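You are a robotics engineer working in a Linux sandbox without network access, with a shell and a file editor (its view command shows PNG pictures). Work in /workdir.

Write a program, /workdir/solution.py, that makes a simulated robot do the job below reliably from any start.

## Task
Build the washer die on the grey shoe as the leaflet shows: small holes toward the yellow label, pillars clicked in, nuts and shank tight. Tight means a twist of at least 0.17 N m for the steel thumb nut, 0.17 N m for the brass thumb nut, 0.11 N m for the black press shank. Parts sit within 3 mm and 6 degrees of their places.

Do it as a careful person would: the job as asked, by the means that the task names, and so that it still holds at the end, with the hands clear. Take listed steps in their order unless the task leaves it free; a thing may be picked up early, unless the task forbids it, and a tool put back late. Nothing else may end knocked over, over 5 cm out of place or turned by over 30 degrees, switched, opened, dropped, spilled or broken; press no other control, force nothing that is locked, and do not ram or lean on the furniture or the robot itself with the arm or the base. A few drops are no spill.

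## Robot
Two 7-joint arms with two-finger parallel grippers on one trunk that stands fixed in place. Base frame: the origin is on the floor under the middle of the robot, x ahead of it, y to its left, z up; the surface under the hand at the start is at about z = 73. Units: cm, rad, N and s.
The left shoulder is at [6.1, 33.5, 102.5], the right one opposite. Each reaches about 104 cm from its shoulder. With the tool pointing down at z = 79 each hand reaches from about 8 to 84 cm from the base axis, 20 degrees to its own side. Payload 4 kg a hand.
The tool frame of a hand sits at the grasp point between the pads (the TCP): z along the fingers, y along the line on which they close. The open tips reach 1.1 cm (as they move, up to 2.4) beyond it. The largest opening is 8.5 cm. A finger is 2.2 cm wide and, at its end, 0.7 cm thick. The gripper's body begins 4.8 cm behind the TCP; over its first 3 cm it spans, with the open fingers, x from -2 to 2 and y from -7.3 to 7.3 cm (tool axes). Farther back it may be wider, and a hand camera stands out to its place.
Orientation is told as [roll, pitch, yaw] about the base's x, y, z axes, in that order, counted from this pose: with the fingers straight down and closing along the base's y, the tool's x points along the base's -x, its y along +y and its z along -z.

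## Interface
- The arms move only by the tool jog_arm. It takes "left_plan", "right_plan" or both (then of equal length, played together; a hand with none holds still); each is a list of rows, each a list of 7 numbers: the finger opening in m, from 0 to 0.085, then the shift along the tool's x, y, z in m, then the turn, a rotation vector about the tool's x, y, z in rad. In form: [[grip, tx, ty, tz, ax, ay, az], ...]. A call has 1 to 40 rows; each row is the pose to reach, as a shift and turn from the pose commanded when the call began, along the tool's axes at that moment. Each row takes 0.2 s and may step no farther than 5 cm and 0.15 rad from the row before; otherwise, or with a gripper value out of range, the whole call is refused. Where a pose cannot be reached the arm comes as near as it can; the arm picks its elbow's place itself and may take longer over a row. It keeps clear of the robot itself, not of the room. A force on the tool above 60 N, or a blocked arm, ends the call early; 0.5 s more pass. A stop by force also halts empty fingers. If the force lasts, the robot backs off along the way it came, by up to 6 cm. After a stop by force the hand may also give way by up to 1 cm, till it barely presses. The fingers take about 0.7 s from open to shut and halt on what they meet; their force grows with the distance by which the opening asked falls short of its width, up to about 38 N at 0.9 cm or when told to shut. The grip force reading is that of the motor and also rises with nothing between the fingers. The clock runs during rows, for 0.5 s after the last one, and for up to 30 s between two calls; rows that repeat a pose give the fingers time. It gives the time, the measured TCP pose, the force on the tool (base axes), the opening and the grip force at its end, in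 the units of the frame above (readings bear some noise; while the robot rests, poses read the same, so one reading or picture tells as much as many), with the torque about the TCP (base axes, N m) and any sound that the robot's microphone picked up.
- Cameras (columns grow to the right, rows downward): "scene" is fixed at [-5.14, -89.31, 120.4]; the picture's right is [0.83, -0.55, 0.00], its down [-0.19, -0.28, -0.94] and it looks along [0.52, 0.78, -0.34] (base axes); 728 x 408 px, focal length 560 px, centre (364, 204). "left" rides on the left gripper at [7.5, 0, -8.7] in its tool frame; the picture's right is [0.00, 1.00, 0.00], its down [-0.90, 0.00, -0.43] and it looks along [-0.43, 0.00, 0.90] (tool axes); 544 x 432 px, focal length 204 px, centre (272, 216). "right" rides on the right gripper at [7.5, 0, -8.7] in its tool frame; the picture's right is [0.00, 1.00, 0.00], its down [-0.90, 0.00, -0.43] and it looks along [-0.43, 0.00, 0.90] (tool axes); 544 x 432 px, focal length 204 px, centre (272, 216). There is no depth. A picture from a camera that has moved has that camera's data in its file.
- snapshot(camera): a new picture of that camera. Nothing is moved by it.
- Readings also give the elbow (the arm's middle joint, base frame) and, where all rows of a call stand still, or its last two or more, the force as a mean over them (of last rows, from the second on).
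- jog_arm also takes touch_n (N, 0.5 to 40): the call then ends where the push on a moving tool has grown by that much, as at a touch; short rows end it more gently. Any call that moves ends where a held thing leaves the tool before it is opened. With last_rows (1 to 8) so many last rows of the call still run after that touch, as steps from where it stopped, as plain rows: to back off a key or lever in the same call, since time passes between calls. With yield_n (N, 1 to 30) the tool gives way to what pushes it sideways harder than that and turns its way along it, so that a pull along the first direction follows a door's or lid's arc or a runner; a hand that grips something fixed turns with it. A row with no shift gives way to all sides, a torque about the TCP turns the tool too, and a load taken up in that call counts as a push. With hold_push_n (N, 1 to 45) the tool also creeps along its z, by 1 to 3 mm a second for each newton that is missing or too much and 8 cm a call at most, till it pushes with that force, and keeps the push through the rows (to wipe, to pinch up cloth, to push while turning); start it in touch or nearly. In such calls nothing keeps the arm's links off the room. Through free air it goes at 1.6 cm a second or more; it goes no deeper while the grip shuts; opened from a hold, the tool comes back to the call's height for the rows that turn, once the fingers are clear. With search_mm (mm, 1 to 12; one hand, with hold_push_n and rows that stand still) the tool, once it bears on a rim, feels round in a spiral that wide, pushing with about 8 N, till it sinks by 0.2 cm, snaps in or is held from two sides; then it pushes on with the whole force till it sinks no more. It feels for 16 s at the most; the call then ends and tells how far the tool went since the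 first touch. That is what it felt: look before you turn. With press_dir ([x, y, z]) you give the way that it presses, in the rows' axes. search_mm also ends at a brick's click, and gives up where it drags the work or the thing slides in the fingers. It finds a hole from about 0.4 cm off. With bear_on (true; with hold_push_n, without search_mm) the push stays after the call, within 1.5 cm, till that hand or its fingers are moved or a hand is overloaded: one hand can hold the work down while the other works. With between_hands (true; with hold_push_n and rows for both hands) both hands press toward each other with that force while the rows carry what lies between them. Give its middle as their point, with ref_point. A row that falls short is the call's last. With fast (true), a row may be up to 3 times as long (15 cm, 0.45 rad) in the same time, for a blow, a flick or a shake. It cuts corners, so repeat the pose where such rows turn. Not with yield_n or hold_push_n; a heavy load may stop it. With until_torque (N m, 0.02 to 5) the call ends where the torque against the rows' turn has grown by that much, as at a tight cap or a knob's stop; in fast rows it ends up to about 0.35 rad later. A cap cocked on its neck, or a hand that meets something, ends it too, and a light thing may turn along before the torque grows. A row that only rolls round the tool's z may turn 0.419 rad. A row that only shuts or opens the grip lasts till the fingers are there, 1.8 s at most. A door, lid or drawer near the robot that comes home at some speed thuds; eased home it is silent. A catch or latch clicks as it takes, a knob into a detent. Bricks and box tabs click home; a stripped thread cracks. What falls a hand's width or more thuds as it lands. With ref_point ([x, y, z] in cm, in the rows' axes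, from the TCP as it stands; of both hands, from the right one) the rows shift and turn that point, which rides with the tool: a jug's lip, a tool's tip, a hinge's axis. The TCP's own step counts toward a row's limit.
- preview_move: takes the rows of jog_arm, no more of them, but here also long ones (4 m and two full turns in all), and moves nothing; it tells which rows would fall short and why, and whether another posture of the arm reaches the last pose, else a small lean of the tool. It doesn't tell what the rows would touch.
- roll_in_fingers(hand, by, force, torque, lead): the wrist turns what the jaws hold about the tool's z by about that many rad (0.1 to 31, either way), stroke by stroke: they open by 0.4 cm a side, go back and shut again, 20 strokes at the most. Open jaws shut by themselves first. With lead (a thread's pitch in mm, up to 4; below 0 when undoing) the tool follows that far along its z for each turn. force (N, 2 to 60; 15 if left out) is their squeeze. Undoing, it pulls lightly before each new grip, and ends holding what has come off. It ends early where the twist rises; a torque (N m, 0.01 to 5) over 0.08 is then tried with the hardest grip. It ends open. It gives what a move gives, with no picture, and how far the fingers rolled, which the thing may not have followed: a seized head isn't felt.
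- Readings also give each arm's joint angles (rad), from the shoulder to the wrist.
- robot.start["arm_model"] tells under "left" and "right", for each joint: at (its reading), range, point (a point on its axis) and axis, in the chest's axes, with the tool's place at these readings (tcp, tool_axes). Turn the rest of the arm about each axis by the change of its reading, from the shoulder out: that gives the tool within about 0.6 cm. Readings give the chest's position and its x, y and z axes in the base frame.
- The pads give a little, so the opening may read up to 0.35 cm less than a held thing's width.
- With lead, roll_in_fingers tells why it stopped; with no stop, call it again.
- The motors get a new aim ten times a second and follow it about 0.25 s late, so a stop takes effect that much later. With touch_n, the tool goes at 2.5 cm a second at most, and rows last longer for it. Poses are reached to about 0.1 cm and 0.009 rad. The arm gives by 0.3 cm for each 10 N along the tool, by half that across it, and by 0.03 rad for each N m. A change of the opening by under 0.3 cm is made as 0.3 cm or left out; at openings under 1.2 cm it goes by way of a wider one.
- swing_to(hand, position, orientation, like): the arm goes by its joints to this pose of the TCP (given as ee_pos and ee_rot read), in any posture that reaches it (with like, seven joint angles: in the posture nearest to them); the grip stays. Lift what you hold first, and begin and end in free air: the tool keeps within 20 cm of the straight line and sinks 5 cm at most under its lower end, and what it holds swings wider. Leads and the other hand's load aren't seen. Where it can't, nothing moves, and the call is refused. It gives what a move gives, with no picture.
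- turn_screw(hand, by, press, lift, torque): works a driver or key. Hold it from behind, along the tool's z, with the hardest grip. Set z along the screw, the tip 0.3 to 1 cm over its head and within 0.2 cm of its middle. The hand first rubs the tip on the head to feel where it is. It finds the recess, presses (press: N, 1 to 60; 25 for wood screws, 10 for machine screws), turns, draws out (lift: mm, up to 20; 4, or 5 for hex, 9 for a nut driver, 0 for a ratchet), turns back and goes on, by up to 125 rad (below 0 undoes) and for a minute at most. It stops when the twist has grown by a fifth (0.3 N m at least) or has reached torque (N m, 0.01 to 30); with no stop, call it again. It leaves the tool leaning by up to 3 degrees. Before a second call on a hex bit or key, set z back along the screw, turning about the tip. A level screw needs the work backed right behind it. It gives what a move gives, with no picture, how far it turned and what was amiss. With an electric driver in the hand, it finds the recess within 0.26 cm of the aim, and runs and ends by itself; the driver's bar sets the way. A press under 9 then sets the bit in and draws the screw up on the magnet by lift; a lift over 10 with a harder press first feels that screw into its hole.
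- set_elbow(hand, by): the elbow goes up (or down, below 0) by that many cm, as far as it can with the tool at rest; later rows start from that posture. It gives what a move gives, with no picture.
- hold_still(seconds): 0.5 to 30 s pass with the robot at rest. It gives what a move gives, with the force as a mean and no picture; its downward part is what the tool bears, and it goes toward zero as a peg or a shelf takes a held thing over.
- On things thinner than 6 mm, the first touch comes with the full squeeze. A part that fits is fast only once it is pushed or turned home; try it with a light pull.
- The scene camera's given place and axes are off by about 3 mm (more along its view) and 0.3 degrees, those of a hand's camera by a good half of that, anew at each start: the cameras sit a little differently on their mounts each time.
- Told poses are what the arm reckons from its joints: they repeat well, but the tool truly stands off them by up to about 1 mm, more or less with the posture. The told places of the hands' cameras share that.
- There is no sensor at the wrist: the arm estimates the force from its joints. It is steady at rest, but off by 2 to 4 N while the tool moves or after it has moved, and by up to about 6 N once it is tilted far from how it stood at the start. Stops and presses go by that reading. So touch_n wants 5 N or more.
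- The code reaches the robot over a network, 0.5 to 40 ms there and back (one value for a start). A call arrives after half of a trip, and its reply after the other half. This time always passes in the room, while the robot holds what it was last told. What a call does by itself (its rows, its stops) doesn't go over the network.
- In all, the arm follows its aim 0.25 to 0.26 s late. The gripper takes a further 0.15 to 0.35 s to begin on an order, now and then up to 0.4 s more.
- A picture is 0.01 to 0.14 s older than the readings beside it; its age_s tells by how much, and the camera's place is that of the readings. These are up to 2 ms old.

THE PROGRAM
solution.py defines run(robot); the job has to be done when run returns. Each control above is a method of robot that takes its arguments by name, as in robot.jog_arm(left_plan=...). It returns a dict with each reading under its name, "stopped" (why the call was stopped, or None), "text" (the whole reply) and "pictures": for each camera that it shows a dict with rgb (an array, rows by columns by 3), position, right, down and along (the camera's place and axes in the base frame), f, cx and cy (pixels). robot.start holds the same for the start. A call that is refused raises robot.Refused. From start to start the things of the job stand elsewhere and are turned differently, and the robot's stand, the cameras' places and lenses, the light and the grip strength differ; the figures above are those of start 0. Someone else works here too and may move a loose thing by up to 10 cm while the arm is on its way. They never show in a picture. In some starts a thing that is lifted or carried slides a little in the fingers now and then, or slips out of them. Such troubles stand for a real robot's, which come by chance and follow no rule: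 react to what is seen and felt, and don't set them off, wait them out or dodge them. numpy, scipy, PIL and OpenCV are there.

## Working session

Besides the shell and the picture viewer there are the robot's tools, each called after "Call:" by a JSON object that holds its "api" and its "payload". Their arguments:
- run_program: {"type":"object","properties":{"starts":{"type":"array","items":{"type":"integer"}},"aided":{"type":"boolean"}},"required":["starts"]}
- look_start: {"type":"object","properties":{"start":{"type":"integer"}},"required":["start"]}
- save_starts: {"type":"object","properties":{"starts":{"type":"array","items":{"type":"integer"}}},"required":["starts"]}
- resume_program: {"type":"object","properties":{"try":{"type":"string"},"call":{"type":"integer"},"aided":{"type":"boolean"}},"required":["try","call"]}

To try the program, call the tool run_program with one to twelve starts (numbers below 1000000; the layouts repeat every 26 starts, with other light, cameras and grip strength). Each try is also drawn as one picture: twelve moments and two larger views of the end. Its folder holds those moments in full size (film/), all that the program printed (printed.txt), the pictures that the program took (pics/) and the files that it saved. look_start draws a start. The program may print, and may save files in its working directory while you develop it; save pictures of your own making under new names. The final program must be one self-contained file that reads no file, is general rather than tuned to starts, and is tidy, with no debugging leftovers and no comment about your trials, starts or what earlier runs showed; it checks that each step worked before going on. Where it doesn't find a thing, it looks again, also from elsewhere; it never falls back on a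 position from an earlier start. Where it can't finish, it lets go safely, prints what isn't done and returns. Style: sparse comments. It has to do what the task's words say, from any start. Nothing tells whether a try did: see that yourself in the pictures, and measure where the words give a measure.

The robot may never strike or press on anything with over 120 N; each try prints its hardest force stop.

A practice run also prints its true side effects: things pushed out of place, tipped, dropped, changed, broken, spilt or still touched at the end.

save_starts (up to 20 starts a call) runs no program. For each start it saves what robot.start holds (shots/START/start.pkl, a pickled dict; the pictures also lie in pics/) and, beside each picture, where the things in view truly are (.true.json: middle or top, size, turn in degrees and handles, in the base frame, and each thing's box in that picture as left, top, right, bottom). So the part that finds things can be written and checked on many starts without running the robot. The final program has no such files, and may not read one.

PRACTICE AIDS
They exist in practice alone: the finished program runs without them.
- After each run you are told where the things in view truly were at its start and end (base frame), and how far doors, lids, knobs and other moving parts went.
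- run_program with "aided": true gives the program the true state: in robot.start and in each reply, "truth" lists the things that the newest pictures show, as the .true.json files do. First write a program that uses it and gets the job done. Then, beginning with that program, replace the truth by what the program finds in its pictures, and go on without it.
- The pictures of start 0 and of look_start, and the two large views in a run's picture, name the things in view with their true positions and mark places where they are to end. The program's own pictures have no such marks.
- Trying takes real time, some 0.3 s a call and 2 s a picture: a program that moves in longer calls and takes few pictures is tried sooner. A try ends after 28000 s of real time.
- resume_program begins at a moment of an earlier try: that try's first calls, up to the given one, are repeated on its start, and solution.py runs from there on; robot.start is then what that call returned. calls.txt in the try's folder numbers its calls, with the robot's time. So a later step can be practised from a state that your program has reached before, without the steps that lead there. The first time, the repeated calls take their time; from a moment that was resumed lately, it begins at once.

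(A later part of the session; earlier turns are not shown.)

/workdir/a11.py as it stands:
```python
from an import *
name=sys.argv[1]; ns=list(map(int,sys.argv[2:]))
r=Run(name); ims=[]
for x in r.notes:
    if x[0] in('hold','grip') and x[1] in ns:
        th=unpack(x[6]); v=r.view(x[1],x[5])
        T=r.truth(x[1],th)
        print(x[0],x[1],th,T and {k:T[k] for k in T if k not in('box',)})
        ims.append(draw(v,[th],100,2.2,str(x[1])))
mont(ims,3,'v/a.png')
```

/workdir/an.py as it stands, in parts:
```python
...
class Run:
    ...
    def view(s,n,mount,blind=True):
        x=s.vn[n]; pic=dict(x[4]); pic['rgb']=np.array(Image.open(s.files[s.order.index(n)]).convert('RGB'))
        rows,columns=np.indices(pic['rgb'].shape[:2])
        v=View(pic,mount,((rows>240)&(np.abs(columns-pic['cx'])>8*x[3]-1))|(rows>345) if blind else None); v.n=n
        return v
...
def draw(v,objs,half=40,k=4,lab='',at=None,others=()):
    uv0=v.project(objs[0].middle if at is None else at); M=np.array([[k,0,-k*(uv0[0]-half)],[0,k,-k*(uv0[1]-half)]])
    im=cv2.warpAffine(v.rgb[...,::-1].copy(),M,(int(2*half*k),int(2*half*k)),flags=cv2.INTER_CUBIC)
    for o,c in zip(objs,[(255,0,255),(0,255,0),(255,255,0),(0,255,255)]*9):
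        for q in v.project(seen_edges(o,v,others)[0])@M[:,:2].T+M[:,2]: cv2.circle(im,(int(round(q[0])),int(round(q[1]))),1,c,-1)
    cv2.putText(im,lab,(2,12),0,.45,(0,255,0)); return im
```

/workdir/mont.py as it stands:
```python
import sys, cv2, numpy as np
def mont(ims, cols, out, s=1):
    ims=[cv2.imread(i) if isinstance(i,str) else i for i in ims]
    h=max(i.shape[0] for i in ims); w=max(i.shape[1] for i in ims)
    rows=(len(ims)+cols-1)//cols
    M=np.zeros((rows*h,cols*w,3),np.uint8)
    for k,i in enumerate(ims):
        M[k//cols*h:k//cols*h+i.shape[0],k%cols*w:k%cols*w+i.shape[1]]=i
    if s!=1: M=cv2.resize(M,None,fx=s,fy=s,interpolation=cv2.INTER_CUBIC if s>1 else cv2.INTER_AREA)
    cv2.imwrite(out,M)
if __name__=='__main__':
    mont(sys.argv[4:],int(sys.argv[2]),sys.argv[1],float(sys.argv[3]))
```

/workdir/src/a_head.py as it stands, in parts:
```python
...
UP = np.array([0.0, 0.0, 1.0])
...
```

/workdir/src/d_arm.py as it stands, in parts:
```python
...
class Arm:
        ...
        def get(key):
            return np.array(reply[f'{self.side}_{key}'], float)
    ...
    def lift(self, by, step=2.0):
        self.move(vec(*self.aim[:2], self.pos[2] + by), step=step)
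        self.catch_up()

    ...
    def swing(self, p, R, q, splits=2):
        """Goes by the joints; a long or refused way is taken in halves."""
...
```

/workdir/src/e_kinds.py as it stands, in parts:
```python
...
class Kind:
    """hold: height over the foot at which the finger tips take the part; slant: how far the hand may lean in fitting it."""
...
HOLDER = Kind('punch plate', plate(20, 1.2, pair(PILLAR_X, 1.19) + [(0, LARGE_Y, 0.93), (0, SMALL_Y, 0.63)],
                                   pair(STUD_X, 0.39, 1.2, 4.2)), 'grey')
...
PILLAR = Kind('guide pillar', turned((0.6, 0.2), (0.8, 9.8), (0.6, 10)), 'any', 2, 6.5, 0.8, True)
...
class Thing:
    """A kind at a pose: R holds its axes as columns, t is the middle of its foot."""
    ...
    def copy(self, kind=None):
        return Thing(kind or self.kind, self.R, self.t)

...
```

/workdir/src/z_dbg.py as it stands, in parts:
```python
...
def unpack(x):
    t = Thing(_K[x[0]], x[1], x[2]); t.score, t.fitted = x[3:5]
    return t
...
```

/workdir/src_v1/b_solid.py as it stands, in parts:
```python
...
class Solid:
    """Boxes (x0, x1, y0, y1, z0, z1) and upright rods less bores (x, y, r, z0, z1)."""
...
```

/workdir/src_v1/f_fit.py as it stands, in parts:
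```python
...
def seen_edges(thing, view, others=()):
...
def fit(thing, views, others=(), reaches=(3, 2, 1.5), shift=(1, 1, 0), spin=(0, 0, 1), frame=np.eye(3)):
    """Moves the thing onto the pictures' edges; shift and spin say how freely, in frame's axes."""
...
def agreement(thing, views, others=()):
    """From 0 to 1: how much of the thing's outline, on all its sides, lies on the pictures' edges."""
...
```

View /workdir/v/b.png

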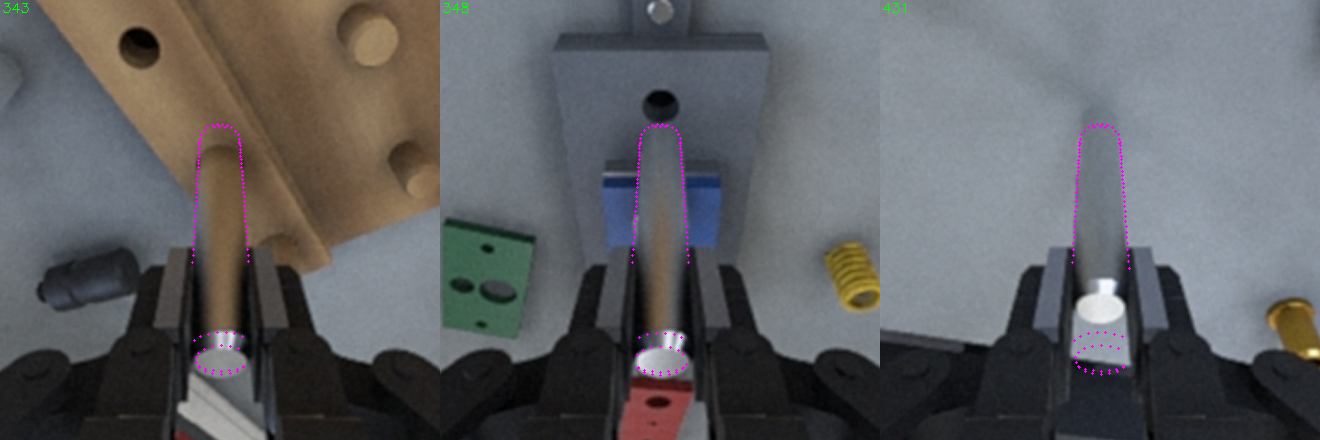

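```bash
cd /workdir && cat > a13.py <<'E'
from an import *
name=sys.argv[1]; ns=list(map(int,sys.argv[2:]))
r=Run(name); ims=[]
for n in ns:
    v=r.view(n,np.zeros(6)); im=v.rgb[...,::-1].copy(); cv2.putText(im,str(n),(2,14),0,.5,(0,255,0)); ims.append(im)
    print(n,[(t['name'],t['centre'],t['tilt'],t['yaw']) for t in r.vn[n][5] or [] if any(k in t['name'] for k in os.environ.get('K','zzz').split(','))])
mont(ims,int(os.environ.get('C',2)),'v/a.png',float(os.environ.get('S',1.2)))
E
K='punch plate,bush,spring' python3 a13.py 010_start5 539 547 607 614
```

```text
539 [('long punch plate', [51.2, 9.1, 87.8], 0, -90.0), ('yellow die spring', [57.2, 1.0, 77.2], 0, 127.0), ('brass guide bush', [57.2, 1.0, 81.2], 0, -89.0), ('yellow die spring', [57.2, 17.0, 77.2], 0, 180.0), ('brass guide bush', [57.2, 17.0, 81.2], 0, 5.0)]
547 [('long punch plate', [57.2, 9.0, 84.8], 0, -90.0), ('yellow die spring', [57.2, 1.0, 77.2], 0, 127.0), ('brass guide bush', [57.2, 1.0, 81.2], 0, -89.0), ('yellow die spring', [57.2, 17.0, 77.2], 0, 180.0), ('brass guide bush', [57.2, 17.0, 81.2], 0, 5.0)]
607 [('long punch plate', [57.2, 9.0, 84.9], 1, -90.0), ('yellow die spring', [57.2, 1.0, 77.2], 0, 127.0), ('brass guide bush', [57.2, 1.0, 81.4], 0, -89.0), ('yellow die spring', [57.2, 17.0, 77.2], 0, 180.0), ('brass guide bush', [57.2, 17.0, 81.3], 1, 6.0)]
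614 [('long punch plate', [50.8, 11.8, 82.3], 18, -139.0), ('yellow die spring', [57.2, 1.0, 77.2], 0, 127.0), ('brass guide bush', [57.2, 1.0, 81.2], 0, -89.0), ('yellow die spring', [57.2, 17.0, 77.2], 0, 180.0), ('brass guide bush', [57.2, 17.0, 81.2], 1, -4.0)]
```

View /workdir/v/a.png

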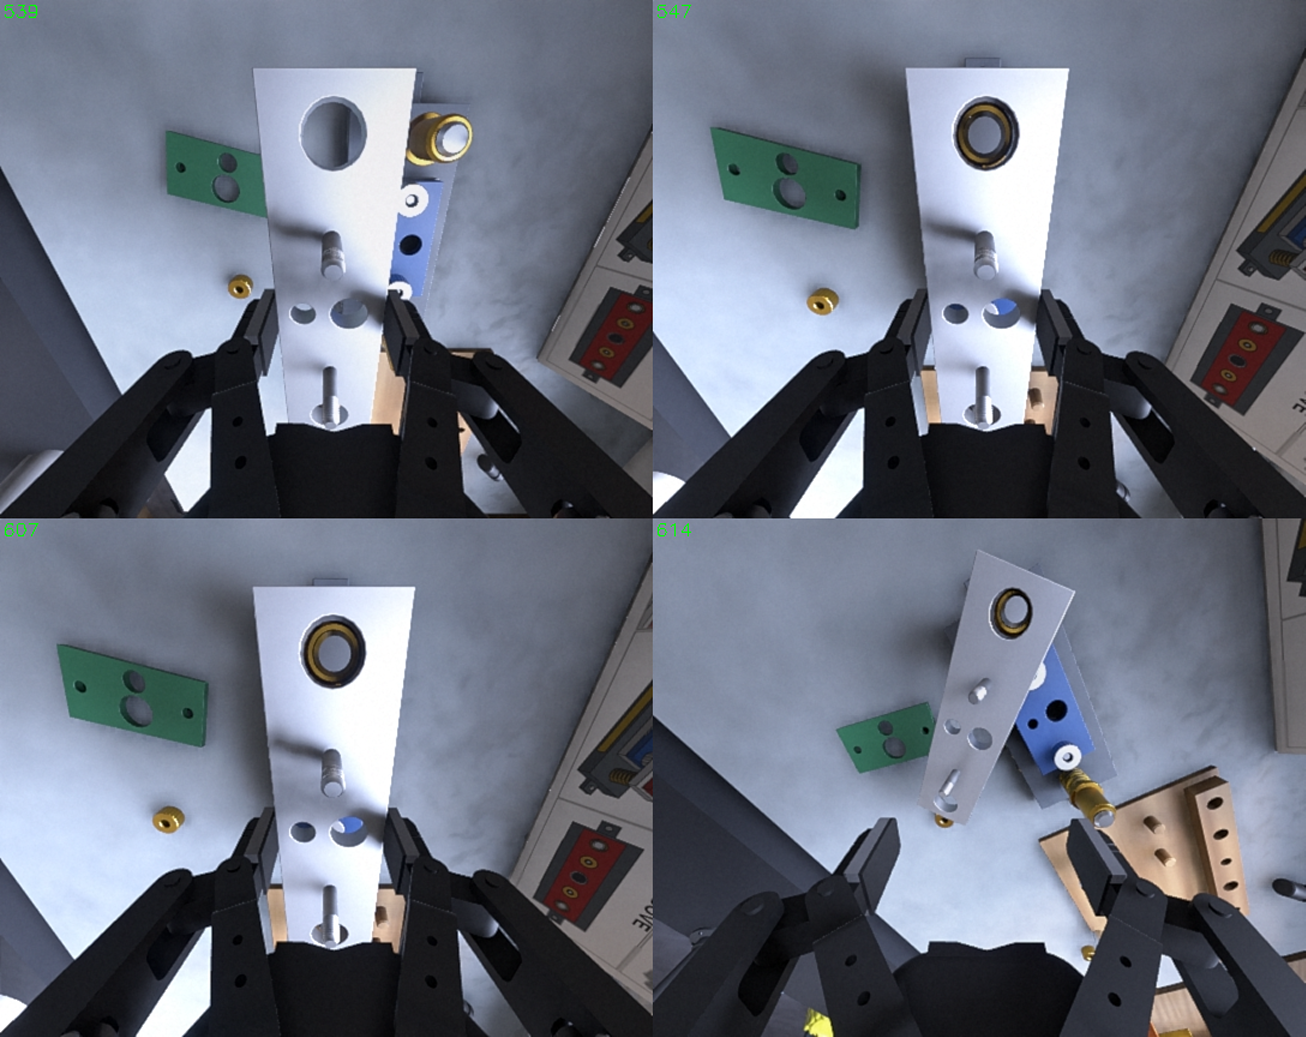

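```bash
cd /workdir && for s in 0 3 7 9 10; do L=runs/010_start$s/log.txt; n=$(grep -n 'MOVE <punch plate' $L | tail -1 | cut -d: -f1); echo "== $s"; sed -n "$n,+90p" $L | awk '/sits/{print; exit} {print}' | grep -B1 -E 'feel|sits' | grep -v -E '^--|held' | awk '/feel|sits/{print}' | tr '\n' ';' | sed 's/  feel //g; s/left //g; s/yaw //g' | cut -c1-900; echo;  sed -n "$n,+90p" $L | awk '/sits/{exit} {print}' | grep jog | awk -F'F ' '{print $2}' | cut -d'T' -f1 | tail -n +6| tr '\n' ' '; echo; done
```

```text
== 0
0 3.16 xy [ 0.03 -0.06] -0.16;0 2.83 xy [ 0.02 -0.02] -0.16;0 2.52 xy [ 0.05 -0.03] -0.16;0 2.16 xy [ 0.02 -0.03] -0.16;0 1.81 xy [-0.  0.] -0.16;0 1.08 xy [ 0.04 -0.04] -0.16;0 0.33 xy [0.02 0.  ] -0.16;0 0.02 xy [ 0.07 -0.04] -0.16;  sits punch plate [ 0.03 -0.07 -0.02] tilt 0.36 agr 0.77;

[ 0.8  0.1 -4.8]  [ 1.4  0.3 -3.3]  [ 1.1 -0.4 -3.2]  [ 0.9 -0.3 -3.4]  [ 0.5 -0.8 -2.3]  [ 0.  -0.8 -2.7]  [ 1.2 -0.7 -3.1]  [ 1.8 -0.9 -3.1]  [ 0.9 -0.4 -2.9]  [0.3 0.4 1.6]  [0.9 0.4 1.1]  [ 1.3 -0.1  0.8]  [ 0.8 -0.3 -1. ]  [ 0.8 -0.3 -0.8]  
== 3
0 3.25 xy [0.02 0.01] 0.08;0 2.91 xy [ 0.06 -0.02] 0.08;0 2.52 xy [ 0.04 -0.02] 0.08;0 2.16 xy [ 0.05 -0.01] 0.08;0 1.8 xy [ 0.06 -0.01] 0.08;0 1.06 xy [ 0.05 -0.03] 0.08;0 0.32 xy [ 0.05 -0.04] 0.08;0 -0.01 xy [ 0.05 -0.  ] 0.08;  sits punch plate [-0.01  0.01 -0.04] tilt 0.41 agr 0.75;

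[-1.1  1.3 -6. ]  [ 0.5  1.4 -4.8]  [-0.6  1.  -4.6]  [ 0.6  1.2 -4.6]  [ 1.5  0.4 -4.5]  [ 1.6  0.7 -5.5]  [ 1.1  0.7 -5.5]  [-0.1  1.9 -4.3]  [-0.4  1.8 -3. ]  [-1.2  2.2  1.5]  [-0.9  2.1  0.5]  [-1.3  1.5 -0.4]  [ 1.   2.4 -2.9]  [ 0.4  1.8 -1.9]  
== 7
0 3.26 xy [0.04 0.01] 0.03;0 3.07 xy [-0.02 -0.01] 0.01;0 2.7 xy [-0.03  0.02] 0.01;0 2.31 xy [-0.01 -0.  ] 0.01;0 1.97 xy [0.   0.01] 0.01;0 1.22 xy [0.02 0.01] 0.01;0 0.52 xy [ 0.02 -0.01] 0.01;0 0.1 xy [ 0.06 -0.  ] 0.01;  sits punch plate [-0.03  0.06  0.01] tilt 0.04 agr 0.81;

[-0.4  0.7 -3.4]  [ 0.6 -0.1 -2.1]  [ 1.1 -0.4 -2.7]  [ 1.1  0.4 -3. ]  [ 0.4 -0.5 -3.2]  [ 0.5  0.7 -3.3]  [ 0.6 -0.5 -3.1]  [-0.7  0.4 -2.6]  [ 0.   0.3 -3.2]  [-1.1 -0.5  3.4]  [ 1.2 -0.4  1.1]  [1.3 0.1 0.5]  [ 0.6  0.  -0.6]  [ 0.7  0.  -0.7]  
== 9
0 3.24 xy [-0.04 -0.01] 0.08;0 2.98 xy [ 0.04 -0.03] 0.08;0 2.68 xy [ 0.04 -0.01] 0.08;0 2.38 xy [ 0.   -0.01] 0.08;0 2.05 xy [ 0.01 -0.01] 0.08;0 1.33 xy [ 0.04 -0.01] 0.08;0 0.61 xy [0.05 0.01] 0.08;0 0.05 xy [0.02 0.01] 0.2;  sits punch plate [-0.05 -0.02  0.04] tilt 0.24 agr 0.76;

[ 0.5  0.1 -3.5]  [ 1.5  0.9 -0.8]  [-0.5  0.7 -0.9]  [ 0.4  1.8 -1.7]  [ 0.6  1.5 -2.8]  [-0.2 -0.7 -4.5]  [-0.4  1.3 -4.6]  [ 0.4  0.5 -2.9]  [-1.9  1.4 -4. ]  [-0.2  2.3 -1. ]  [-0.3  0.6  0.9]  [1.7 1.  0. ]  [0.3 1.9 0. ]  
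== 10
0 3.25 xy [-0.02 -0.01] -0.09;0 2.89 xy [ 0.   -0.01] -0.09;0 2.55 xy [-0.01 -0.01] -0.09;0 2.25 xy [ 0.01 -0.02] -0.09;0 1.98 xy [ 0.   -0.01] -0.09;0 1.23 xy [ 0.04 -0.  ] -0.09;0 0.5 xy [-0.02 -0.01] -0.09;0 0.0 xy [ 0.03 -0.01] -0.09;  sits punch plate [-0.01 -0.01  0.02] tilt 0.17 agr 0.74;

[-1.4  1.7 -5.6]  [-1.7  0.6 -4.1]  [-0.4  1.2 -4.1]  [-1.6 -0.7 -4.3]  [-2.6 -1.5 -5. ]  [-2.  -0.5 -4.3]  [-1.9 -1.2 -4.5]  [-1.9 -1.4 -4.6]  [-0.5 -0.1 -4.9]  [-0.5  1.1  0.2]  [ 0.7  0.7 -1.1]  [ 0.4  1.3 -0.9]  [-1.3  0.5 -1.4]  [-1.2  0.6 -1.3]  
```

```bash
cd /workdir && grep -h -B3 -A0 'sits guide pillar' runs/010_start5/log.txt | cut -c1-200;  grep -h -E 'pushed|snap' runs/010_start5/log.txt | cut -c1-200; python3 - <<'E'
from an import *
r=Run('010_start5')
for n in sorted(r.vn):
    T=[t for t in r.vn[n][5] or [] if 'pillar' in t['name']]
    if T and n>330: print(n,[(t['centre'],t['tilt'],t.get('foot_top_z')) for t in T])
E
```

```text
    #373 2748s r jog_a  [57.18  1.03 89.01] F [ 0.1 -0.2 -0.4] T [ 0.13  0.11 -0.03] w 0.0 t 1126 
    #374 2751s r jog_a  [57.19  1.03 88.97] F [ 0.1 -0.3 -0.3] T [ 0.16  0.09 -0.02] w 8.47 t 1128 
    #375 look right [55.38  8.18 97.45]
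  sits guide pillar [ 0.03 -0.01 -0.14] tilt 0.38 agr 0.4
--
    #408 2873s l jog_a  [57.22 16.99 88.99] F [ 0.6 -0.5 -0.1] T [ 0.06  0.22 -0.1 ] w 0.0 t 1205 
    #409 2876s l jog_a  [57.18 16.98 88.97] F [ 0.6 -0.6 -0.1] T [ 0.06  0.22 -0.09] w 8.52 t 1207 
    #410 look left [49.74 14.74 97.87]
  sits guide pillar [ 0.01  0.   -0.08] tilt 0.31 agr 0.79
  pushed 0.01 -0.03
  pushed 0.0 0.0
    #369 2733s r jog_a {'hold_push_n': 45} [57.4   1.12 86.  ] F [-11.2  -7.8  45. ] T [-0.41  0.32  0.22] w 0.0 t 1118 heard: snap
  pushed 0.12 -0.0
    #404 2859s l jog_a {'hold_push_n': 45} [57.27 16.96 85.97] F [-11.    4.8  45.6] T [ 0.16  0.72 -0.15] w 0.0 t 1197 heard: snap
  pushed 0.12 -0.01
332 [([70.0, -10.0, 78.9], 0, [73.9, 83.9])]
343 [([70.0, -10.0, 78.9], 0, [73.9, 83.9])]
346 [([70.0, -10.0, 78.9], 0, [73.9, 83.9])]
350 [([70.0, -10.0, 78.9], 0, [73.9, 83.9])]
356 [([70.0, -10.0, 78.9], 0, [73.9, 83.9])]
375 [([70.0, -10.0, 78.9], 0, [73.9, 83.9])]
379 [([70.0, -10.0, 78.9], 0, [73.9, 83.9])]
383 [([70.0, -10.0, 78.9], 0, [73.9, 83.9])]
388 [([57.2, 17.0, 82.7], 0, [77.7, 87.7])]
410 [([57.2, 17.0, 78.6], 0, [73.6, 83.6])]
414 [([57.2, 17.0, 78.6], 0, [73.6, 83.6])]
418 [([57.2, 17.0, 78.6], 0, [73.6, 83.6])]
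422 [([57.2, 17.0, 78.6], 0, [73.6, 83.6])]
432 [([57.2, 17.0, 78.6], 0, [73.6, 83.6])]
439 [([57.2, 17.0, 78.6], 0, [73.6, 83.6])]
443 [([57.2, 17.0, 78.6], 0, [73.6, 83.6])]
450 [([57.2, 17.0, 78.6], 0, [73.6, 83.6])]
459 [([57.2, 17.0, 78.6], 0, [73.6, 83.6])]
463 [([57.2, 17.0, 78.6], 0, [73.6, 83.6])]
467 [([57.2, 17.0, 78.6], 0, [73.6, 83.6])]
477 [([57.2, 17.0, 78.6], 0, [73.6, 83.6])]
482 [([57.2, 17.0, 78.6], 0, [73.6, 83.6])]
486 [([57.2, 17.0, 78.6], 0, [73.6, 83.6])]
490 [([57.2, 17.0, 78.6], 0, [73.6, 83.6])]
500 [([57.2, 17.0, 78.6], 0, [73.6, 83.6])]
506 [([57.2, 17.0, 78.6], 0, [73.6, 83.6])]
510 [([57.2, 17.0, 78.6], 0, [73.6, 83.6])]
514 [([57.2, 17.0, 78.6], 0, [73.6, 83.6])]
525 [([57.2, 17.0, 78.6], 0, [73.6, 83.6])]
530 [([57.2, 17.0, 78.6], 0, [73.6, 83.6])]
534 [([57.2, 17.0, 78.6], 0, [73.6, 83.6])]
539 [([57.2, 17.0, 78.6], 0, [73.6, 83.6])]
543 [([57.2, 17.0, 78.6], 0, [73.6, 83.6])]
545 [([57.2, 17.0, 78.6], 0, [73.6, 83.6])]
547 [([57.2, 17.0, 78.6], 0, [73.6, 83.6])]
549 [([57.2, 17.0, 78.6], 0, [73.6, 83.6])]
551 [([57.2, 17.0, 78.6], 0, [73.6, 83.6])]
553 [([57.2, 17.0, 78.6], 0, [73.6, 83.6])]
555 [([57.2, 17.0, 78.6], 0, [73.6, 83.6])]
557 [([57.2, 17.0, 78.6], 0, [73.6, 83.6])]
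559 [([57.2, 17.0, 78.6], 0, [73.6, 83.6])]
561 [([57.2, 17.0, 78.6], 0, [73.6, 83.6])]
563 [([57.2, 17.0, 78.6], 0, [73.6, 83.6])]
565 [([57.2, 17.0, 78.6], 0, [73.6, 83.6])]
567 [([57.2, 17.0, 78.6], 0, [73.6, 83.6])]
569 [([57.2, 17.0, 78.6], 0, [73.6, 83.6])]
571 [([57.2, 17.0, 78.6], 0, [73.6, 83.6])]
573 [([57.2, 17.0, 78.6], 0, [73.6, 83.6])]
575 [([57.2, 17.0, 78.6], 0, [73.6, 83.6])]
577 [([57.2, 17.0, 78.6], 0, [73.6, 83.6])]
579 [([57.2, 17.0, 78.6], 0, [73.6, 83.6])]
581 [([57.2, 17.0, 78.6], 0, [73.6, 83.6])]
583 [([57.2, 17.0, 78.6], 0, [73.6, 83.6])]
585 [([57.2, 17.0, 78.6], 0, [73.6, 83.6])]
587 [([57.2, 17.0, 78.6], 0, [73.6, 83.6])]
589 [([57.2, 17.0, 78.6], 0, [73.6, 83.6])]
591 [([57.2, 17.0, 78.6], 0, [73.6, 83.6])]
593 [([57.2, 17.0, 78.6], 0, [73.6, 83.6])]
595 [([57.2, 17.0, 78.6], 0, [73.6, 83.6])]
597 [([57.2, 17.0, 78.6], 0, [73.6, 83.6])]
599 [([57.2, 17.0, 78.6], 0, [73.6, 83.6])]
601 [([57.2, 17.0, 78.6], 0, [73.6, 83.6])]
603 [([57.2, 17.0, 78.6], 0, [73.6, 83.6])]
605 [([57.2, 17.0, 78.6], 0, [73.6, 83.6])]
607 [([57.2, 17.0, 78.6], 0, [73.6, 83.6])]
614 [([57.2, 17.0, 78.6], 0, [73.6, 83.6])]
617 [([57.2, 17.0, 78.6], 0, [73.6, 83.6])]
619 [([57.2, 17.0, 78.6], 0, [73.6, 83.6])]
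621 [([57.2, 17.0, 78.6], 0, [73.6, 83.6])]
623 [([57.2, 17.0, 78.6], 0, [73.6, 83.6])]
625 [([57.2, 17.0, 78.6], 0, [73.6, 83.6])]
627 [([57.2, 17.0, 78.6], 0, [73.6, 83.6])]
629 [([57.2, 17.0, 78.6], 0, [73.6, 83.6])]
633 [([57.2, 17.0, 78.6], 0, [73.6, 83.6])]
635 [([57.2, 17.0, 78.6], 0, [73.6, 83.6])]
637 [([57.2, 17.0, 78.6], 0, [73.6, 83.6])]
639 [([57.2, 17.0, 78.6], 0, [73.6, 83.6])]
641 [([57.2, 17.0, 78.6], 0, [73.6, 83.6])]
643 [([57.2, 17.0, 78.6], 0, [73.6, 83.6])]
645 [([57.2, 17.0, 78.6], 0, [73.6, 83.6])]
647 [([57.2, 17.0, 78.6], 0, [73.6, 83.6])]
649 [([57.2, 17.0, 78.6], 0, [73.6, 83.6])]
651 [([57.2, 17.0, 78.6], 0, [73.6, 83.6])]
653 [([57.2, 17.0, 78.6], 0, [73.6, 83.6])]
655 [([57.2, 17.0, 78.6], 0, [73.6, 83.6])]
659 [([57.2, 17.0, 78.6], 0, [73.6, 83.6])]
661 [([57.2, 17.0, 78.6], 0, [73.6, 83.6])]
663 [([57.2, 17.0, 78.6], 0, [73.6, 83.6])]
665 [([57.2, 17.0, 78.6], 0, [73.6, 83.6])]
667 [([57.2, 17.0, 78.6], 0, [73.6, 83.6])]
669 [([57.2, 17.0, 78.6], 0, [73.6, 83.6])]
671 [([57.2, 17.0, 78.6], 0, [73.6, 83.6])]
673 [([57.2, 17.0, 78.6], 0, [73.6, 83.6])]
675 [([57.2, 17.0, 78.6], 0, [73.6, 83.6])]
678 [([57.2, 17.0, 78.6], 0, [73.6, 83.6])]
683 [([57.2, 17.0, 78.6], 0, [73.6, 83.6])]
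685 [([57.2, 17.0, 78.6], 0, [73.6, 83.6])]
687 [([57.2, 17.0, 78.6], 0, [73.6, 83.6])]
692 [([57.2, 17.0, 78.6], 0, [73.6, 83.6])]
694 [([57.2, 17.0, 78.6], 0, [73.6, 83.6])]
696 [([57.2, 17.0, 78.6], 0, [73.6, 83.6])]
698 [([57.2, 17.0, 78.6], 0, [73.6, 83.6])]
700 [([57.2, 17.0, 78.6], 0, [73.6, 83.6])]
705 [([57.2, 17.0, 78.6], 0, [73.6, 83.6])]
707 [([57.2, 17.0, 78.6], 0, [73.6, 83.6])]
709 [([57.2, 17.0, 78.6], 0, [73.6, 83.6])]
711 [([57.2, 17.0, 78.6], 0, [73.6, 83.6])]
713 [([57.2, 17.0, 78.6], 0, [73.6, 83.6])]
718 [([57.2, 17.0, 78.6], 0, [73.6, 83.6])]
720 [([57.2, 17.0, 78.6], 0, [73.6, 83.6])]
723 [([57.2, 17.0, 78.6], 0, [73.6, 83.6])]
727 [([57.2, 17.0, 78.6], 0, [73.6, 83.6])]
729 [([57.2, 17.0, 78.6], 0, [73.6, 83.6])]
731 [([57.2, 17.0, 78.6], 0, [73.6, 83.6])]
733 [([57.2, 17.0, 78.6], 0, [73.6, 83.6])]
736 [([57.2, 17.0, 78.6], 0, [73.6, 83.6])]
739 [([57.2, 17.0, 78.6], 0, [73.6, 83.6])]
741 [([57.2, 17.0, 78.6], 0, [73.6, 83.6])]
743 [([57.2, 17.0, 78.6], 0, [73.6, 83.6])]
745 [([57.2, 17.0, 78.6], 0, [73.6, 83.6])]
747 [([57.2, 17.0, 78.6], 0, [73.6, 83.6])]
749 [([57.2, 17.0, 78.6], 0, [73.6, 83.6])]
755 [([57.2, 17.0, 78.6], 0, [73.6, 83.6])]
757 [([57.2, 17.0, 78.6], 0, [73.6, 83.6])]
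759 [([57.2, 17.0, 78.6], 0, [73.6, 83.6])]
761 [([57.2, 17.0, 78.6], 0, [73.6, 83.6])]
763 [([57.2, 17.0, 78.6], 0, [73.6, 83.6])]
765 [([57.2, 17.0, 78.6], 0, [73.6, 83.6])]
767 [([57.2, 17.0, 78.6], 0, [73.6, 83.6])]
769 [([57.2, 17.0, 78.6], 0, [73.6, 83.6])]
771 [([57.2, 17.0, 78.6], 0, [73.6, 83.6])]
773 [([57.2, 17.0, 78.6], 0, [73.6, 83.6])]
775 [([57.2, 17.0, 78.6], 0, [73.6, 83.6])]
777 [([57.2, 17.0, 78.6], 0, [73.6, 83.6])]
781 [([57.2, 17.0, 78.6], 0, [73.6, 83.6])]
783 [([57.2, 17.0, 78.6], 0, [73.6, 83.6])]
785 [([57.2, 17.0, 78.6], 0, [73.6, 83.6])]
787 [([57.2, 17.0, 78.6], 0, [73.6, 83.6])]
789 [([57.2, 17.0, 78.6], 0, [73.6, 83.6])]
791 [([57.2, 17.0, 78.6], 0, [73.6, 83.6])]
793 [([57.2, 17.0, 78.6], 0, [73.6, 83.6])]
795 [([57.2, 17.0, 78.6], 0, [73.6, 83.6])]
797 [([57.2, 17.0, 78.6], 0, [73.6, 83.6])]
800 [([57.2, 17.0, 78.6], 0, [73.6, 83.6])]
805 [([57.2, 17.0, 78.6], 0, [73.6, 83.6])]
807 [([57.2, 17.0, 78.6], 0, [73.6, 83.6])]
809 [([57.2, 17.0, 78.6], 0, [73.6, 83.6])]
814 [([57.2, 17.0, 78.6], 0, [73.6, 83.6])]
816 [([57.2, 17.0, 78.6], 0, [73.6, 83.6])]
818 [([57.2, 17.0, 78.6], 0, [73.6, 83.6])]
820 [([57.2, 17.0, 78.6], 0, [73.6, 83.6])]
822 [([57.2, 17.0, 78.6], 0, [73.6, 83.6])]
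827 [([57.2, 17.0, 78.6], 0, [73.6, 83.6])]
829 [([57.2, 17.0, 78.6], 0, [73.6, 83.6])]
831 [([57.2, 17.0, 78.6], 0, [73.6, 83.6])]
833 [([57.2, 17.0, 78.6], 0, [73.6, 83.6])]
835 [([57.2, 17.0, 78.6], 0, [73.6, 83.6])]
840 [([57.2, 17.0, 78.6], 0, [73.6, 83.6])]
842 [([57.2, 17.0, 78.6], 0, [73.6, 83.6])]
845 [([57.2, 17.0, 78.6], 0, [73.6, 83.6])]
847 [([57.2, 17.0, 78.6], 0, [73.6, 83.6])]
849 [([57.2, 17.0, 78.6], 0, [73.6, 83.6])]
853 [([57.2, 17.0, 78.6], 0, [73.6, 83.6])]
```

```bash
cd /workdir && cat > a14.py <<'E'
from an import *
TOPK=Kind('top',Solid(rods=[(0,0,0.8,8.5,9.8),(0,0,0.6,9.8,10)],pitch=0.1),'any')
for name in sys.argv[1:]:
    r=Run(name); res=[]
    st=[x for x in r.notes if x[0]=='state']
    for x in r.notes:
        if x[0] in('seated','hold'):
            things=[unpack(t) for t in x[8]]
            P=[t for t in things if t.kind is PILLAR and t.fitted]
            if len(P)<2 or any(t.kind is HOLDER and t.fitted for t in things) or (x[6] and x[6][0]=='punch plate'): continue
            v=r.view(x[1],x[5]); shoe=things[0]; out=[]
            for p in sorted(P,key=lambda t:t.t[1]):
                q=Thing(TOPK,p.R,p.t); oth=[t for t in things if t is not p]+([unpack(x[6])] if x[6] else [])
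                if len(seen_edges(q,v,oth)[0])<40: out.append(None); continue
                fit(q,[v],oth,(3,2,1.5,1.5),(0.3,0.3,0),(0,0,0))
                out.append(((q.t-p.t)[:2].round(2).tolist(),round(agreement(q,[v],oth),2)))
            print(name,x[0],x[1],out)
E
python3 a14.py 010_start{5,9,0} | cut -c1-120
```

```text
010_start5 seated 410 [([-0.01, -0.04], np.float64(0.49)), ([-0.03, -0.04], np.float64(0.57))]
010_start5 hold 422 [([0.01, 0.0], np.float64(0.33)), None]
010_start5 seated 432 [([-0.02, 0.03], np.float64(0.29)), None]
010_start5 hold 450 [None, None]
010_start5 hold 467 [None, ([-0.03, 0.02], np.float64(0.12))]
010_start5 seated 477 [None, ([-0.02, -0.01], np.float64(0.38))]
010_start5 hold 490 [([-0.03, 0.01], np.float64(0.32)), None]
010_start5 seated 500 [([-0.03, 0.02], np.float64(0.44)), None]
010_start5 hold 514 [None, None]
010_start5 seated 525 [None, ([-0.01, 0.01], np.float64(0.65))]
010_start9 seated 360 [None, ([0.08, 0.09], np.float64(0.42))]
010_start9 hold 371 [([0.1, 0.08], np.float64(0.46)), None]
010_start9 seated 381 [([0.04, 0.06], np.float64(0.32)), None]
010_start9 hold 395 [None, ([-0.03, 0.02], np.float64(0.04))]
010_start9 seated 408 [None, ([-0.02, -0.02], np.float64(0.43))]
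010_start9 hold 421 [([-0.05, -0.02], np.float64(0.23)), None]
010_start9 seated 433 [([-0.07, 0.02], np.float64(0.49)), None]
010_start9 hold 447 [None, ([0.1, 0.03], np.float64(0.3))]
010_start9 seated 458 [None, ([0.09, 0.11], np.float64(0.43))]
010_start0 seated 405 [([-0.03, -0.0], np.float64(0.21)), None]
010_start0 hold 423 [([-0.04, -0.0], np.float64(0.39)), ([-0.03, -0.04], np.float64(0.27))]
010_start0 seated 433 [None, ([-0.02, -0.03], np.float64(0.29))]
010_start0 hold 446 [([-0.06, 0.0], np.float64(0.3)), None]
010_start0 seated 456 [([-0.02, -0.02], np.float64(0.33)), None]
010_start0 hold 471 [([-0.07, -0.04], np.float64(0.28)), ([-0.07, -0.03], np.float64(0.07))]
010_start0 seated 483 [([-0.08, -0.06], np.float64(0.32)), ([-0.01, -0.02], np.float64(0.41))]
010_start0 hold 499 [([-0.03, 0.01], np.float64(0.28)), None]
010_start0 seated 510 [([0.03, -0.0], np.float64(0.57)), None]
```

```bash
cd /workdir && for s in 3 9 0 10 7; do echo "== $s"; L=runs/010_start$s/log.txt; grep -B3 -E '^LOST.*slipped' $L | grep -v '^--' | sed -E 's/ T \[[^]]*\]//; s/stopped \((left|right) hand\): the held thing left.*/LEFT/' | cut -c1-120; grep -E '^(LOST|TROUBLE|search|gone)' $L | cut -c1-170 | uniq -c | head -24; done
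```

```text
== 3
    #342 1997s l jog_a  [46.76 26.89 77.68] F [-1.   0.7 -7.5] w 5.41 t 687 
    #343 1999s l jog_a  [46.71 26.91 78.63] F [-0.2  1.  -7.6] w 5.41 t 688 
    #344 2003s l swing  [47.54 25.8  78.88] F [ 2.2  1.6 -1.3] w 2.43 t 690 LEFT
LOST the stripper plate slipped out
    #516 3150s r jog_a  [ 68.5  -54.81  80.02] F [ 0.4  0.2 -0.7] w 2.56 t 1374 
    #517 3152s r jog_a  [ 68.4  -54.8   80.91] F [ 0.3  0.3 -0.2] w 2.56 t 1375 
    #518 3156s r swing  [ 67.35 -36.89  84.14] F [0.4 4.  0.2] w 0.0 t 1377 LEFT
LOST the die spring slipped out
    #908 4728s r jog_a  [ 77.25 -30.03  78.62] F [ 0.6  0.9 -0.3] w 2.37 t 2176 
    #909 4731s r jog_a  [ 77.27 -30.09  83.31] F [ 0.4  0.2 -0.3] w 2.37 t 2177 
    #910 4735s r swing  [ 56.81 -23.86  85.23] F [ 1.8 -0.1  1. ] w 0.0 t 2181 heard: thud | LEFT
LOST the brass thumb nut slipped out
      1 TROUBLE the small die ring did not go in
      1 LOST the stripper plate slipped out
      1 search 15 [<stripper plate [47.43 26.69 73.5 ] tilt 0 yaw 8.2 s 0.79>] missing []
      1 LOST the steel thumb nut was not between the fingers
      1 search 15 [<steel thumb nut [ 62.97 -45.37  74.6 ] tilt 0 yaw 0.0 s 0.77>] missing []
      1 LOST the die spring slipped out
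      1 search 15 [<die spring [ 65.43 -40.78  75.12] tilt 90 yaw -177.3 s 0.70>] missing []
      1 TROUBLE the large punch did not go in
      1 LOST the brass thumb nut slipped out
      1 search 15 [<brass thumb nut [ 57.93 -24.83  74.6 ] tilt 0 yaw -0.0 s 0.70>] missing []
== 9
== 0
      1 LOST the die plate was not between the fingers
      1 search 15 [<die plate [36.64  8.38 73.6 ] tilt 0 yaw 157.6 s 0.70>] missing []
== 10
      1 LOST the die plate was not between the fingers
      1 search 15 [<die plate [48.47 23.36 73.6 ] tilt 0 yaw 146.5 s 0.53>] missing ['press shank']
      1 gone [<small punch [56.53  6.6  75.43] tilt 0 yaw 0.0 s 0.35>]
      1 search 15 [<small punch [56.54  6.6  75.43] tilt 0 yaw -0.0 s 0.32>] missing ['press shank']
      1 gone [<small punch [56.53  6.58 75.43] tilt 0 yaw -0.0 s 0.33>]
      1 search 15 [<small punch [56.56  6.56 75.43] tilt 0 yaw 0.0 s 0.34>] missing ['press shank']
      1 search 24 [] missing ['small punch', 'press shank']
      1 search 200 [] missing ['small punch', 'press shank']
      1 search 15 [<small punch [56.51  6.62 75.43] tilt 0 yaw -0.0 s 0.49>] missing ['press shank']
      1 search 15 [] missing ['press shank']
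      1 search 24 [] missing ['press shank']
      1 search 200 [] missing ['press shank']
== 7
  checkpoint 488
    #489 3098s r jog_a  [ 39.71 -33.97  85.68] F [ 2.3  0.1 -1.4] w 1.56 t 1308 
    #490 3101s r swing  [ 45.19 -37.45  85.81] F [ 2.   0.4 -0.4] w 0.0 t 1310 LEFT
LOST the guide pillar slipped out
      1 TROUBLE the guide pillar did not go in
     10 TROUBLE the spot is not free
      1 LOST the guide pillar slipped out
      1 search 15 [<guide pillar [ 41.48 -34.7   78.  ] tilt 0 yaw -0.0 s 0.50>] missing []
```

```bash
cd /workdir && L=runs/010_start7/log.txt; sed -n "488,640p" $L | grep -E 'feel|held|base' | sed 's/  feel //g; s/left //g; s/yaw.*//g; s/spin.*score//; s/xy //' | tr '\n' ';' | cut -c1-2600; echo; grep '  set guide' $L | tr '\n' ';'; python3 a11.py 010_start7 348 360 369 378 $(sed -n "488,640p" $L | grep look | awk '{print substr($1,2)}' | tr '\n' ' ') > /dev/null
```

```text
0 1.54 [0.   0.01] ;0 1.53 [0.02 0.03] ;1 1.54 [0.03 0.05] ;2 1.54 [0.01 0.01] ;3 1.53 [0.05 0.06] ;4 1.54 [-0.05 -0.01] ;5 1.54 [ 0.05 -0.02] ;6 1.56 [0.   0.09] ;  held: moved 0.12 [ 0.12 -0.02 -0.  ]  0.51;7 1.53 [-0.01 -0.06] ;8 1.55 [ 0.07 -0.01] ;9 1.55 [-0.09  0.  ] ;10 1.55 [ 0.01 -0.09] ;11 1.54 [0.04 0.12] ;12 1.51 [-0.08 -0.05] ;13 1.54 [0.09 0.  ] ;14 1.54 [-0.08  0.09] ;  held: moved 0.15 [ 0.15 -0.01 -0.  ]  0.53;15 1.54 [-0.02 -0.06] ;16 1.54 [0.11 0.09] ;17 1.54 [-0.11  0.03] ;18 1.55 [ 0.09 -0.11] ;19 1.55 [0.02 0.25] ;20 1.55 [-0.1  -0.13] ;21 1.54 [0.14 0.06] ;22 1.56 [-0.11  0.13] ;  held: moved 0.04 [ 0.01 -0.03  0.  ]  0.46;23 1.57 [ 0.04 -0.23] ;24 1.57 [0.14 0.3 ] ;25 1.55 [-0.17 -0.05] ;26 1.57 [ 0.22 -0.12] ;27 1.57 [-0.06  0.38] ;28 1.57 [-0.12 -0.3 ] ;29 1.56 [0.28 0.25] ;30 1.6 [-0.22  0.12] ;  held: moved 0.08 [-0.08 -0.02 -0.  ]  0.29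;  base: moved [ 0.02 -0.12 -0.  ] ;0 1.59 [-0.02  0.02] ;0 1.58 [-0.02 -0.  ] ;1 1.58 [-0.01  0.02] ;2 1.58 [-0.01 -0.  ] ;3 1.58 [0.01 0.03] ;4 1.58 [-0.03  0.01] ;5 1.58 [ 0.01 -0.02] ;6 1.58 [0.   0.07] ;  held: moved 0.12 [ 0.12 -0.03 -0.  ]  0.52;7 1.59 [-0.04 -0.02] ;8 1.59 [0.04 0.03] ;9 1.59 [-0.07  0.08] ;10 1.59 [ 0.02 -0.05] ;11 1.6 [0.04 0.13] ;12 1.61 [-0.05 -0.04] ;13 1.61 [ 0.09 -0.02] ;14 1.59 [-0.06  0.12] ;  held: moved 0.09 [ 0.09 -0.02 -0.  ]  0.46;15 1.61 [-0.01 -0.12] ;16 1.6 [0.1  0.12] ;17 1.59 [-0.13  0.07] ;18 1.62 [ 0.11 -0.06] ;19 1.6 [0.02 0.24] ;20 1.62 [-0.09 -0.12] ;21 1.59 [0.15 0.1 ] ;22 1.63 [-0.1   0.16] ;  held: moved 0.02 [-0.01 -0.01  0.  ]  0.51;23 1.6 [ 0.04 -0.22] ;24 1.61 [0.15 0.36] ;25 1.62 [-0.18 -0.05] ;26 1.63 [ 0.2  -0.06] ;27 1.63 [-0.06  0.38] ;28 1.63 [-0.1  -0.28] ;29 1.65 [0.27 0.28] ;30 1.66 [-0.17  0.13] ;

  set guide pillar [0.01 0.01 1.51];  set guide pillar [0.   0.03 1.52];  set guide pillar [-0.04 -0.04  1.52];  set guide pillar [0.04 0.01 1.49];  set guide pillar [-0.02 -0.02  1.49];  set guide pillar [0.   0.02 1.49];  set guide pillar [0.06 0.   1.73];  set guide pillar [-0.03 -0.02  1.64];  set guide pillar [0.01 0.01 1.61];  set guide pillar [-0.01  0.01  1.62];
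```

View /workdir/v/a.png

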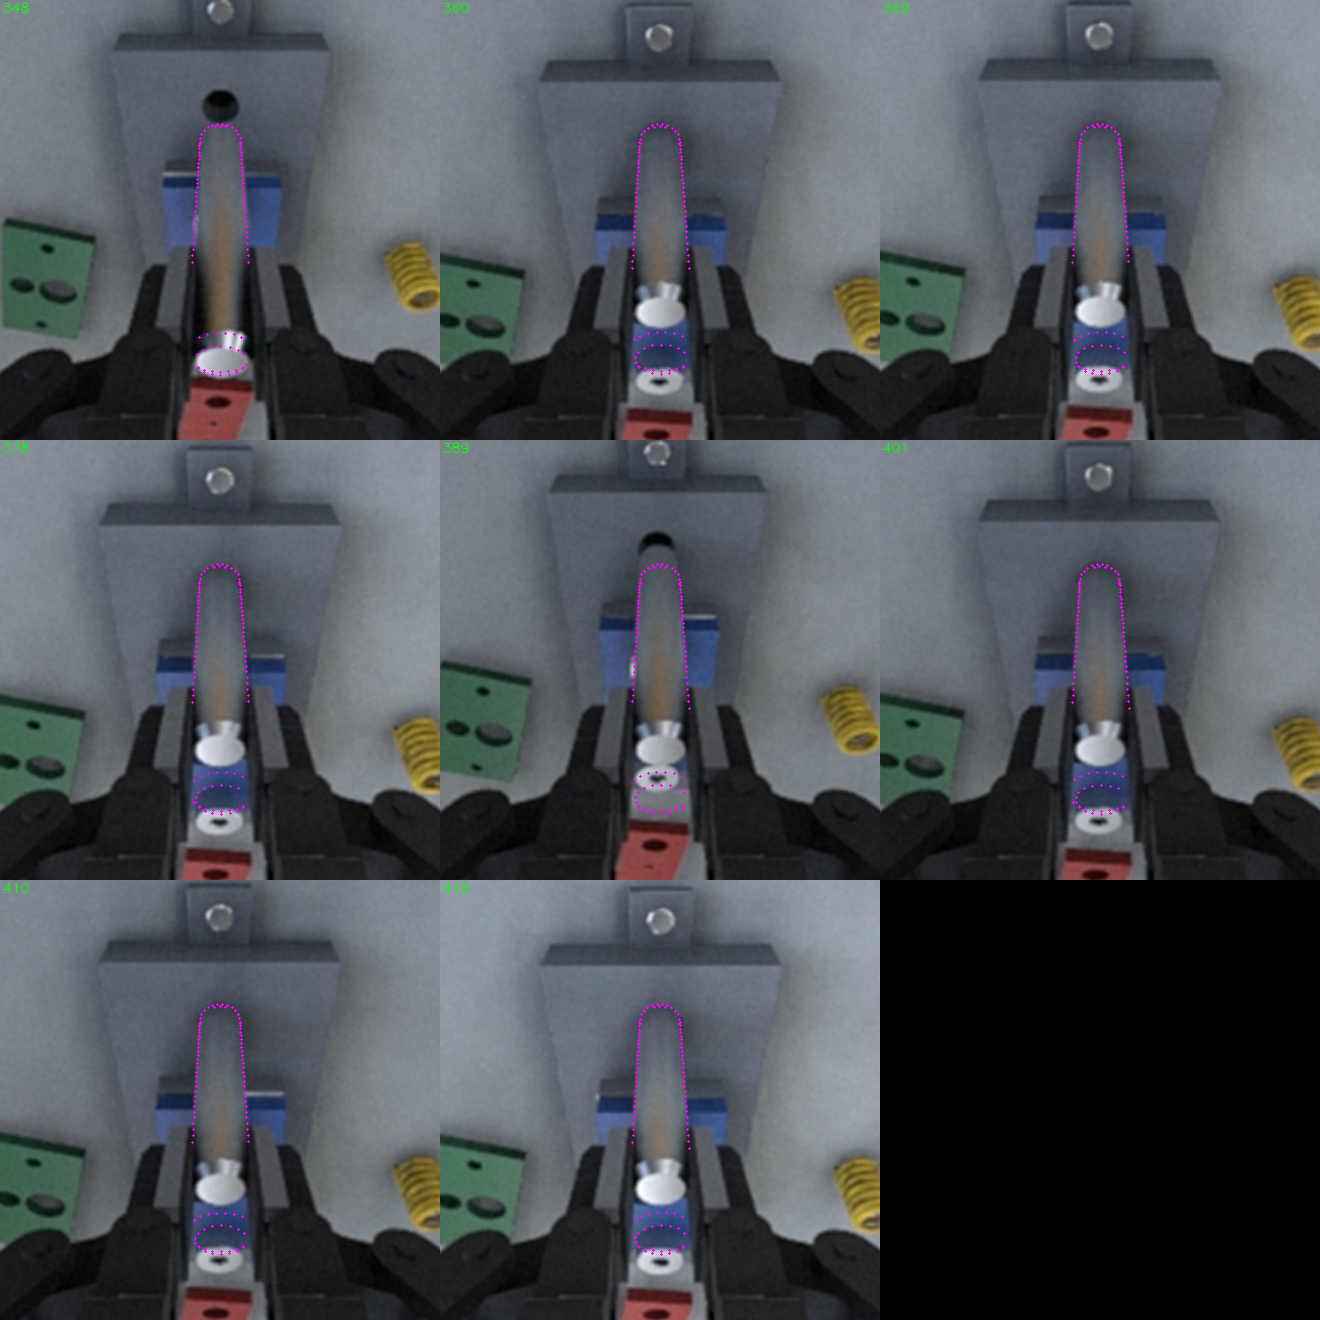

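```bash
cd /workdir
cat > a15.py <<'E'
from an import *
ims=[];seen=collections.Counter()
for name in ('010_start3','010_start9','010_start0'):
    r=Run(name); g=None
    for x in r.notes:
        if x[0]=='grip': g=x
        elif x[0]=='hold' and g is not None:
            th=unpack(x[6])
            if th.kind.round and seen[th.kind.name]<(1 if name!='010_start0' else 2) and th.level and unpack(g[6]).level:
                seen[th.kind.name]+=1
                for y in (g,x):
                    v=r.view(y[1],y[5]); t=unpack(y[6]); v.rgb=v.rgb.copy(); v.rgb[...,0][v.usable==0]//=2
                    ims.append(draw(v,[],45,1.9,f'{y[1]}',at=t.middle+UP*max(0,t.kind.height/2-2)))
            g=None
mont(ims,8,'v/a.png')
E
python3 a15.py
```

```text
(no output)
```

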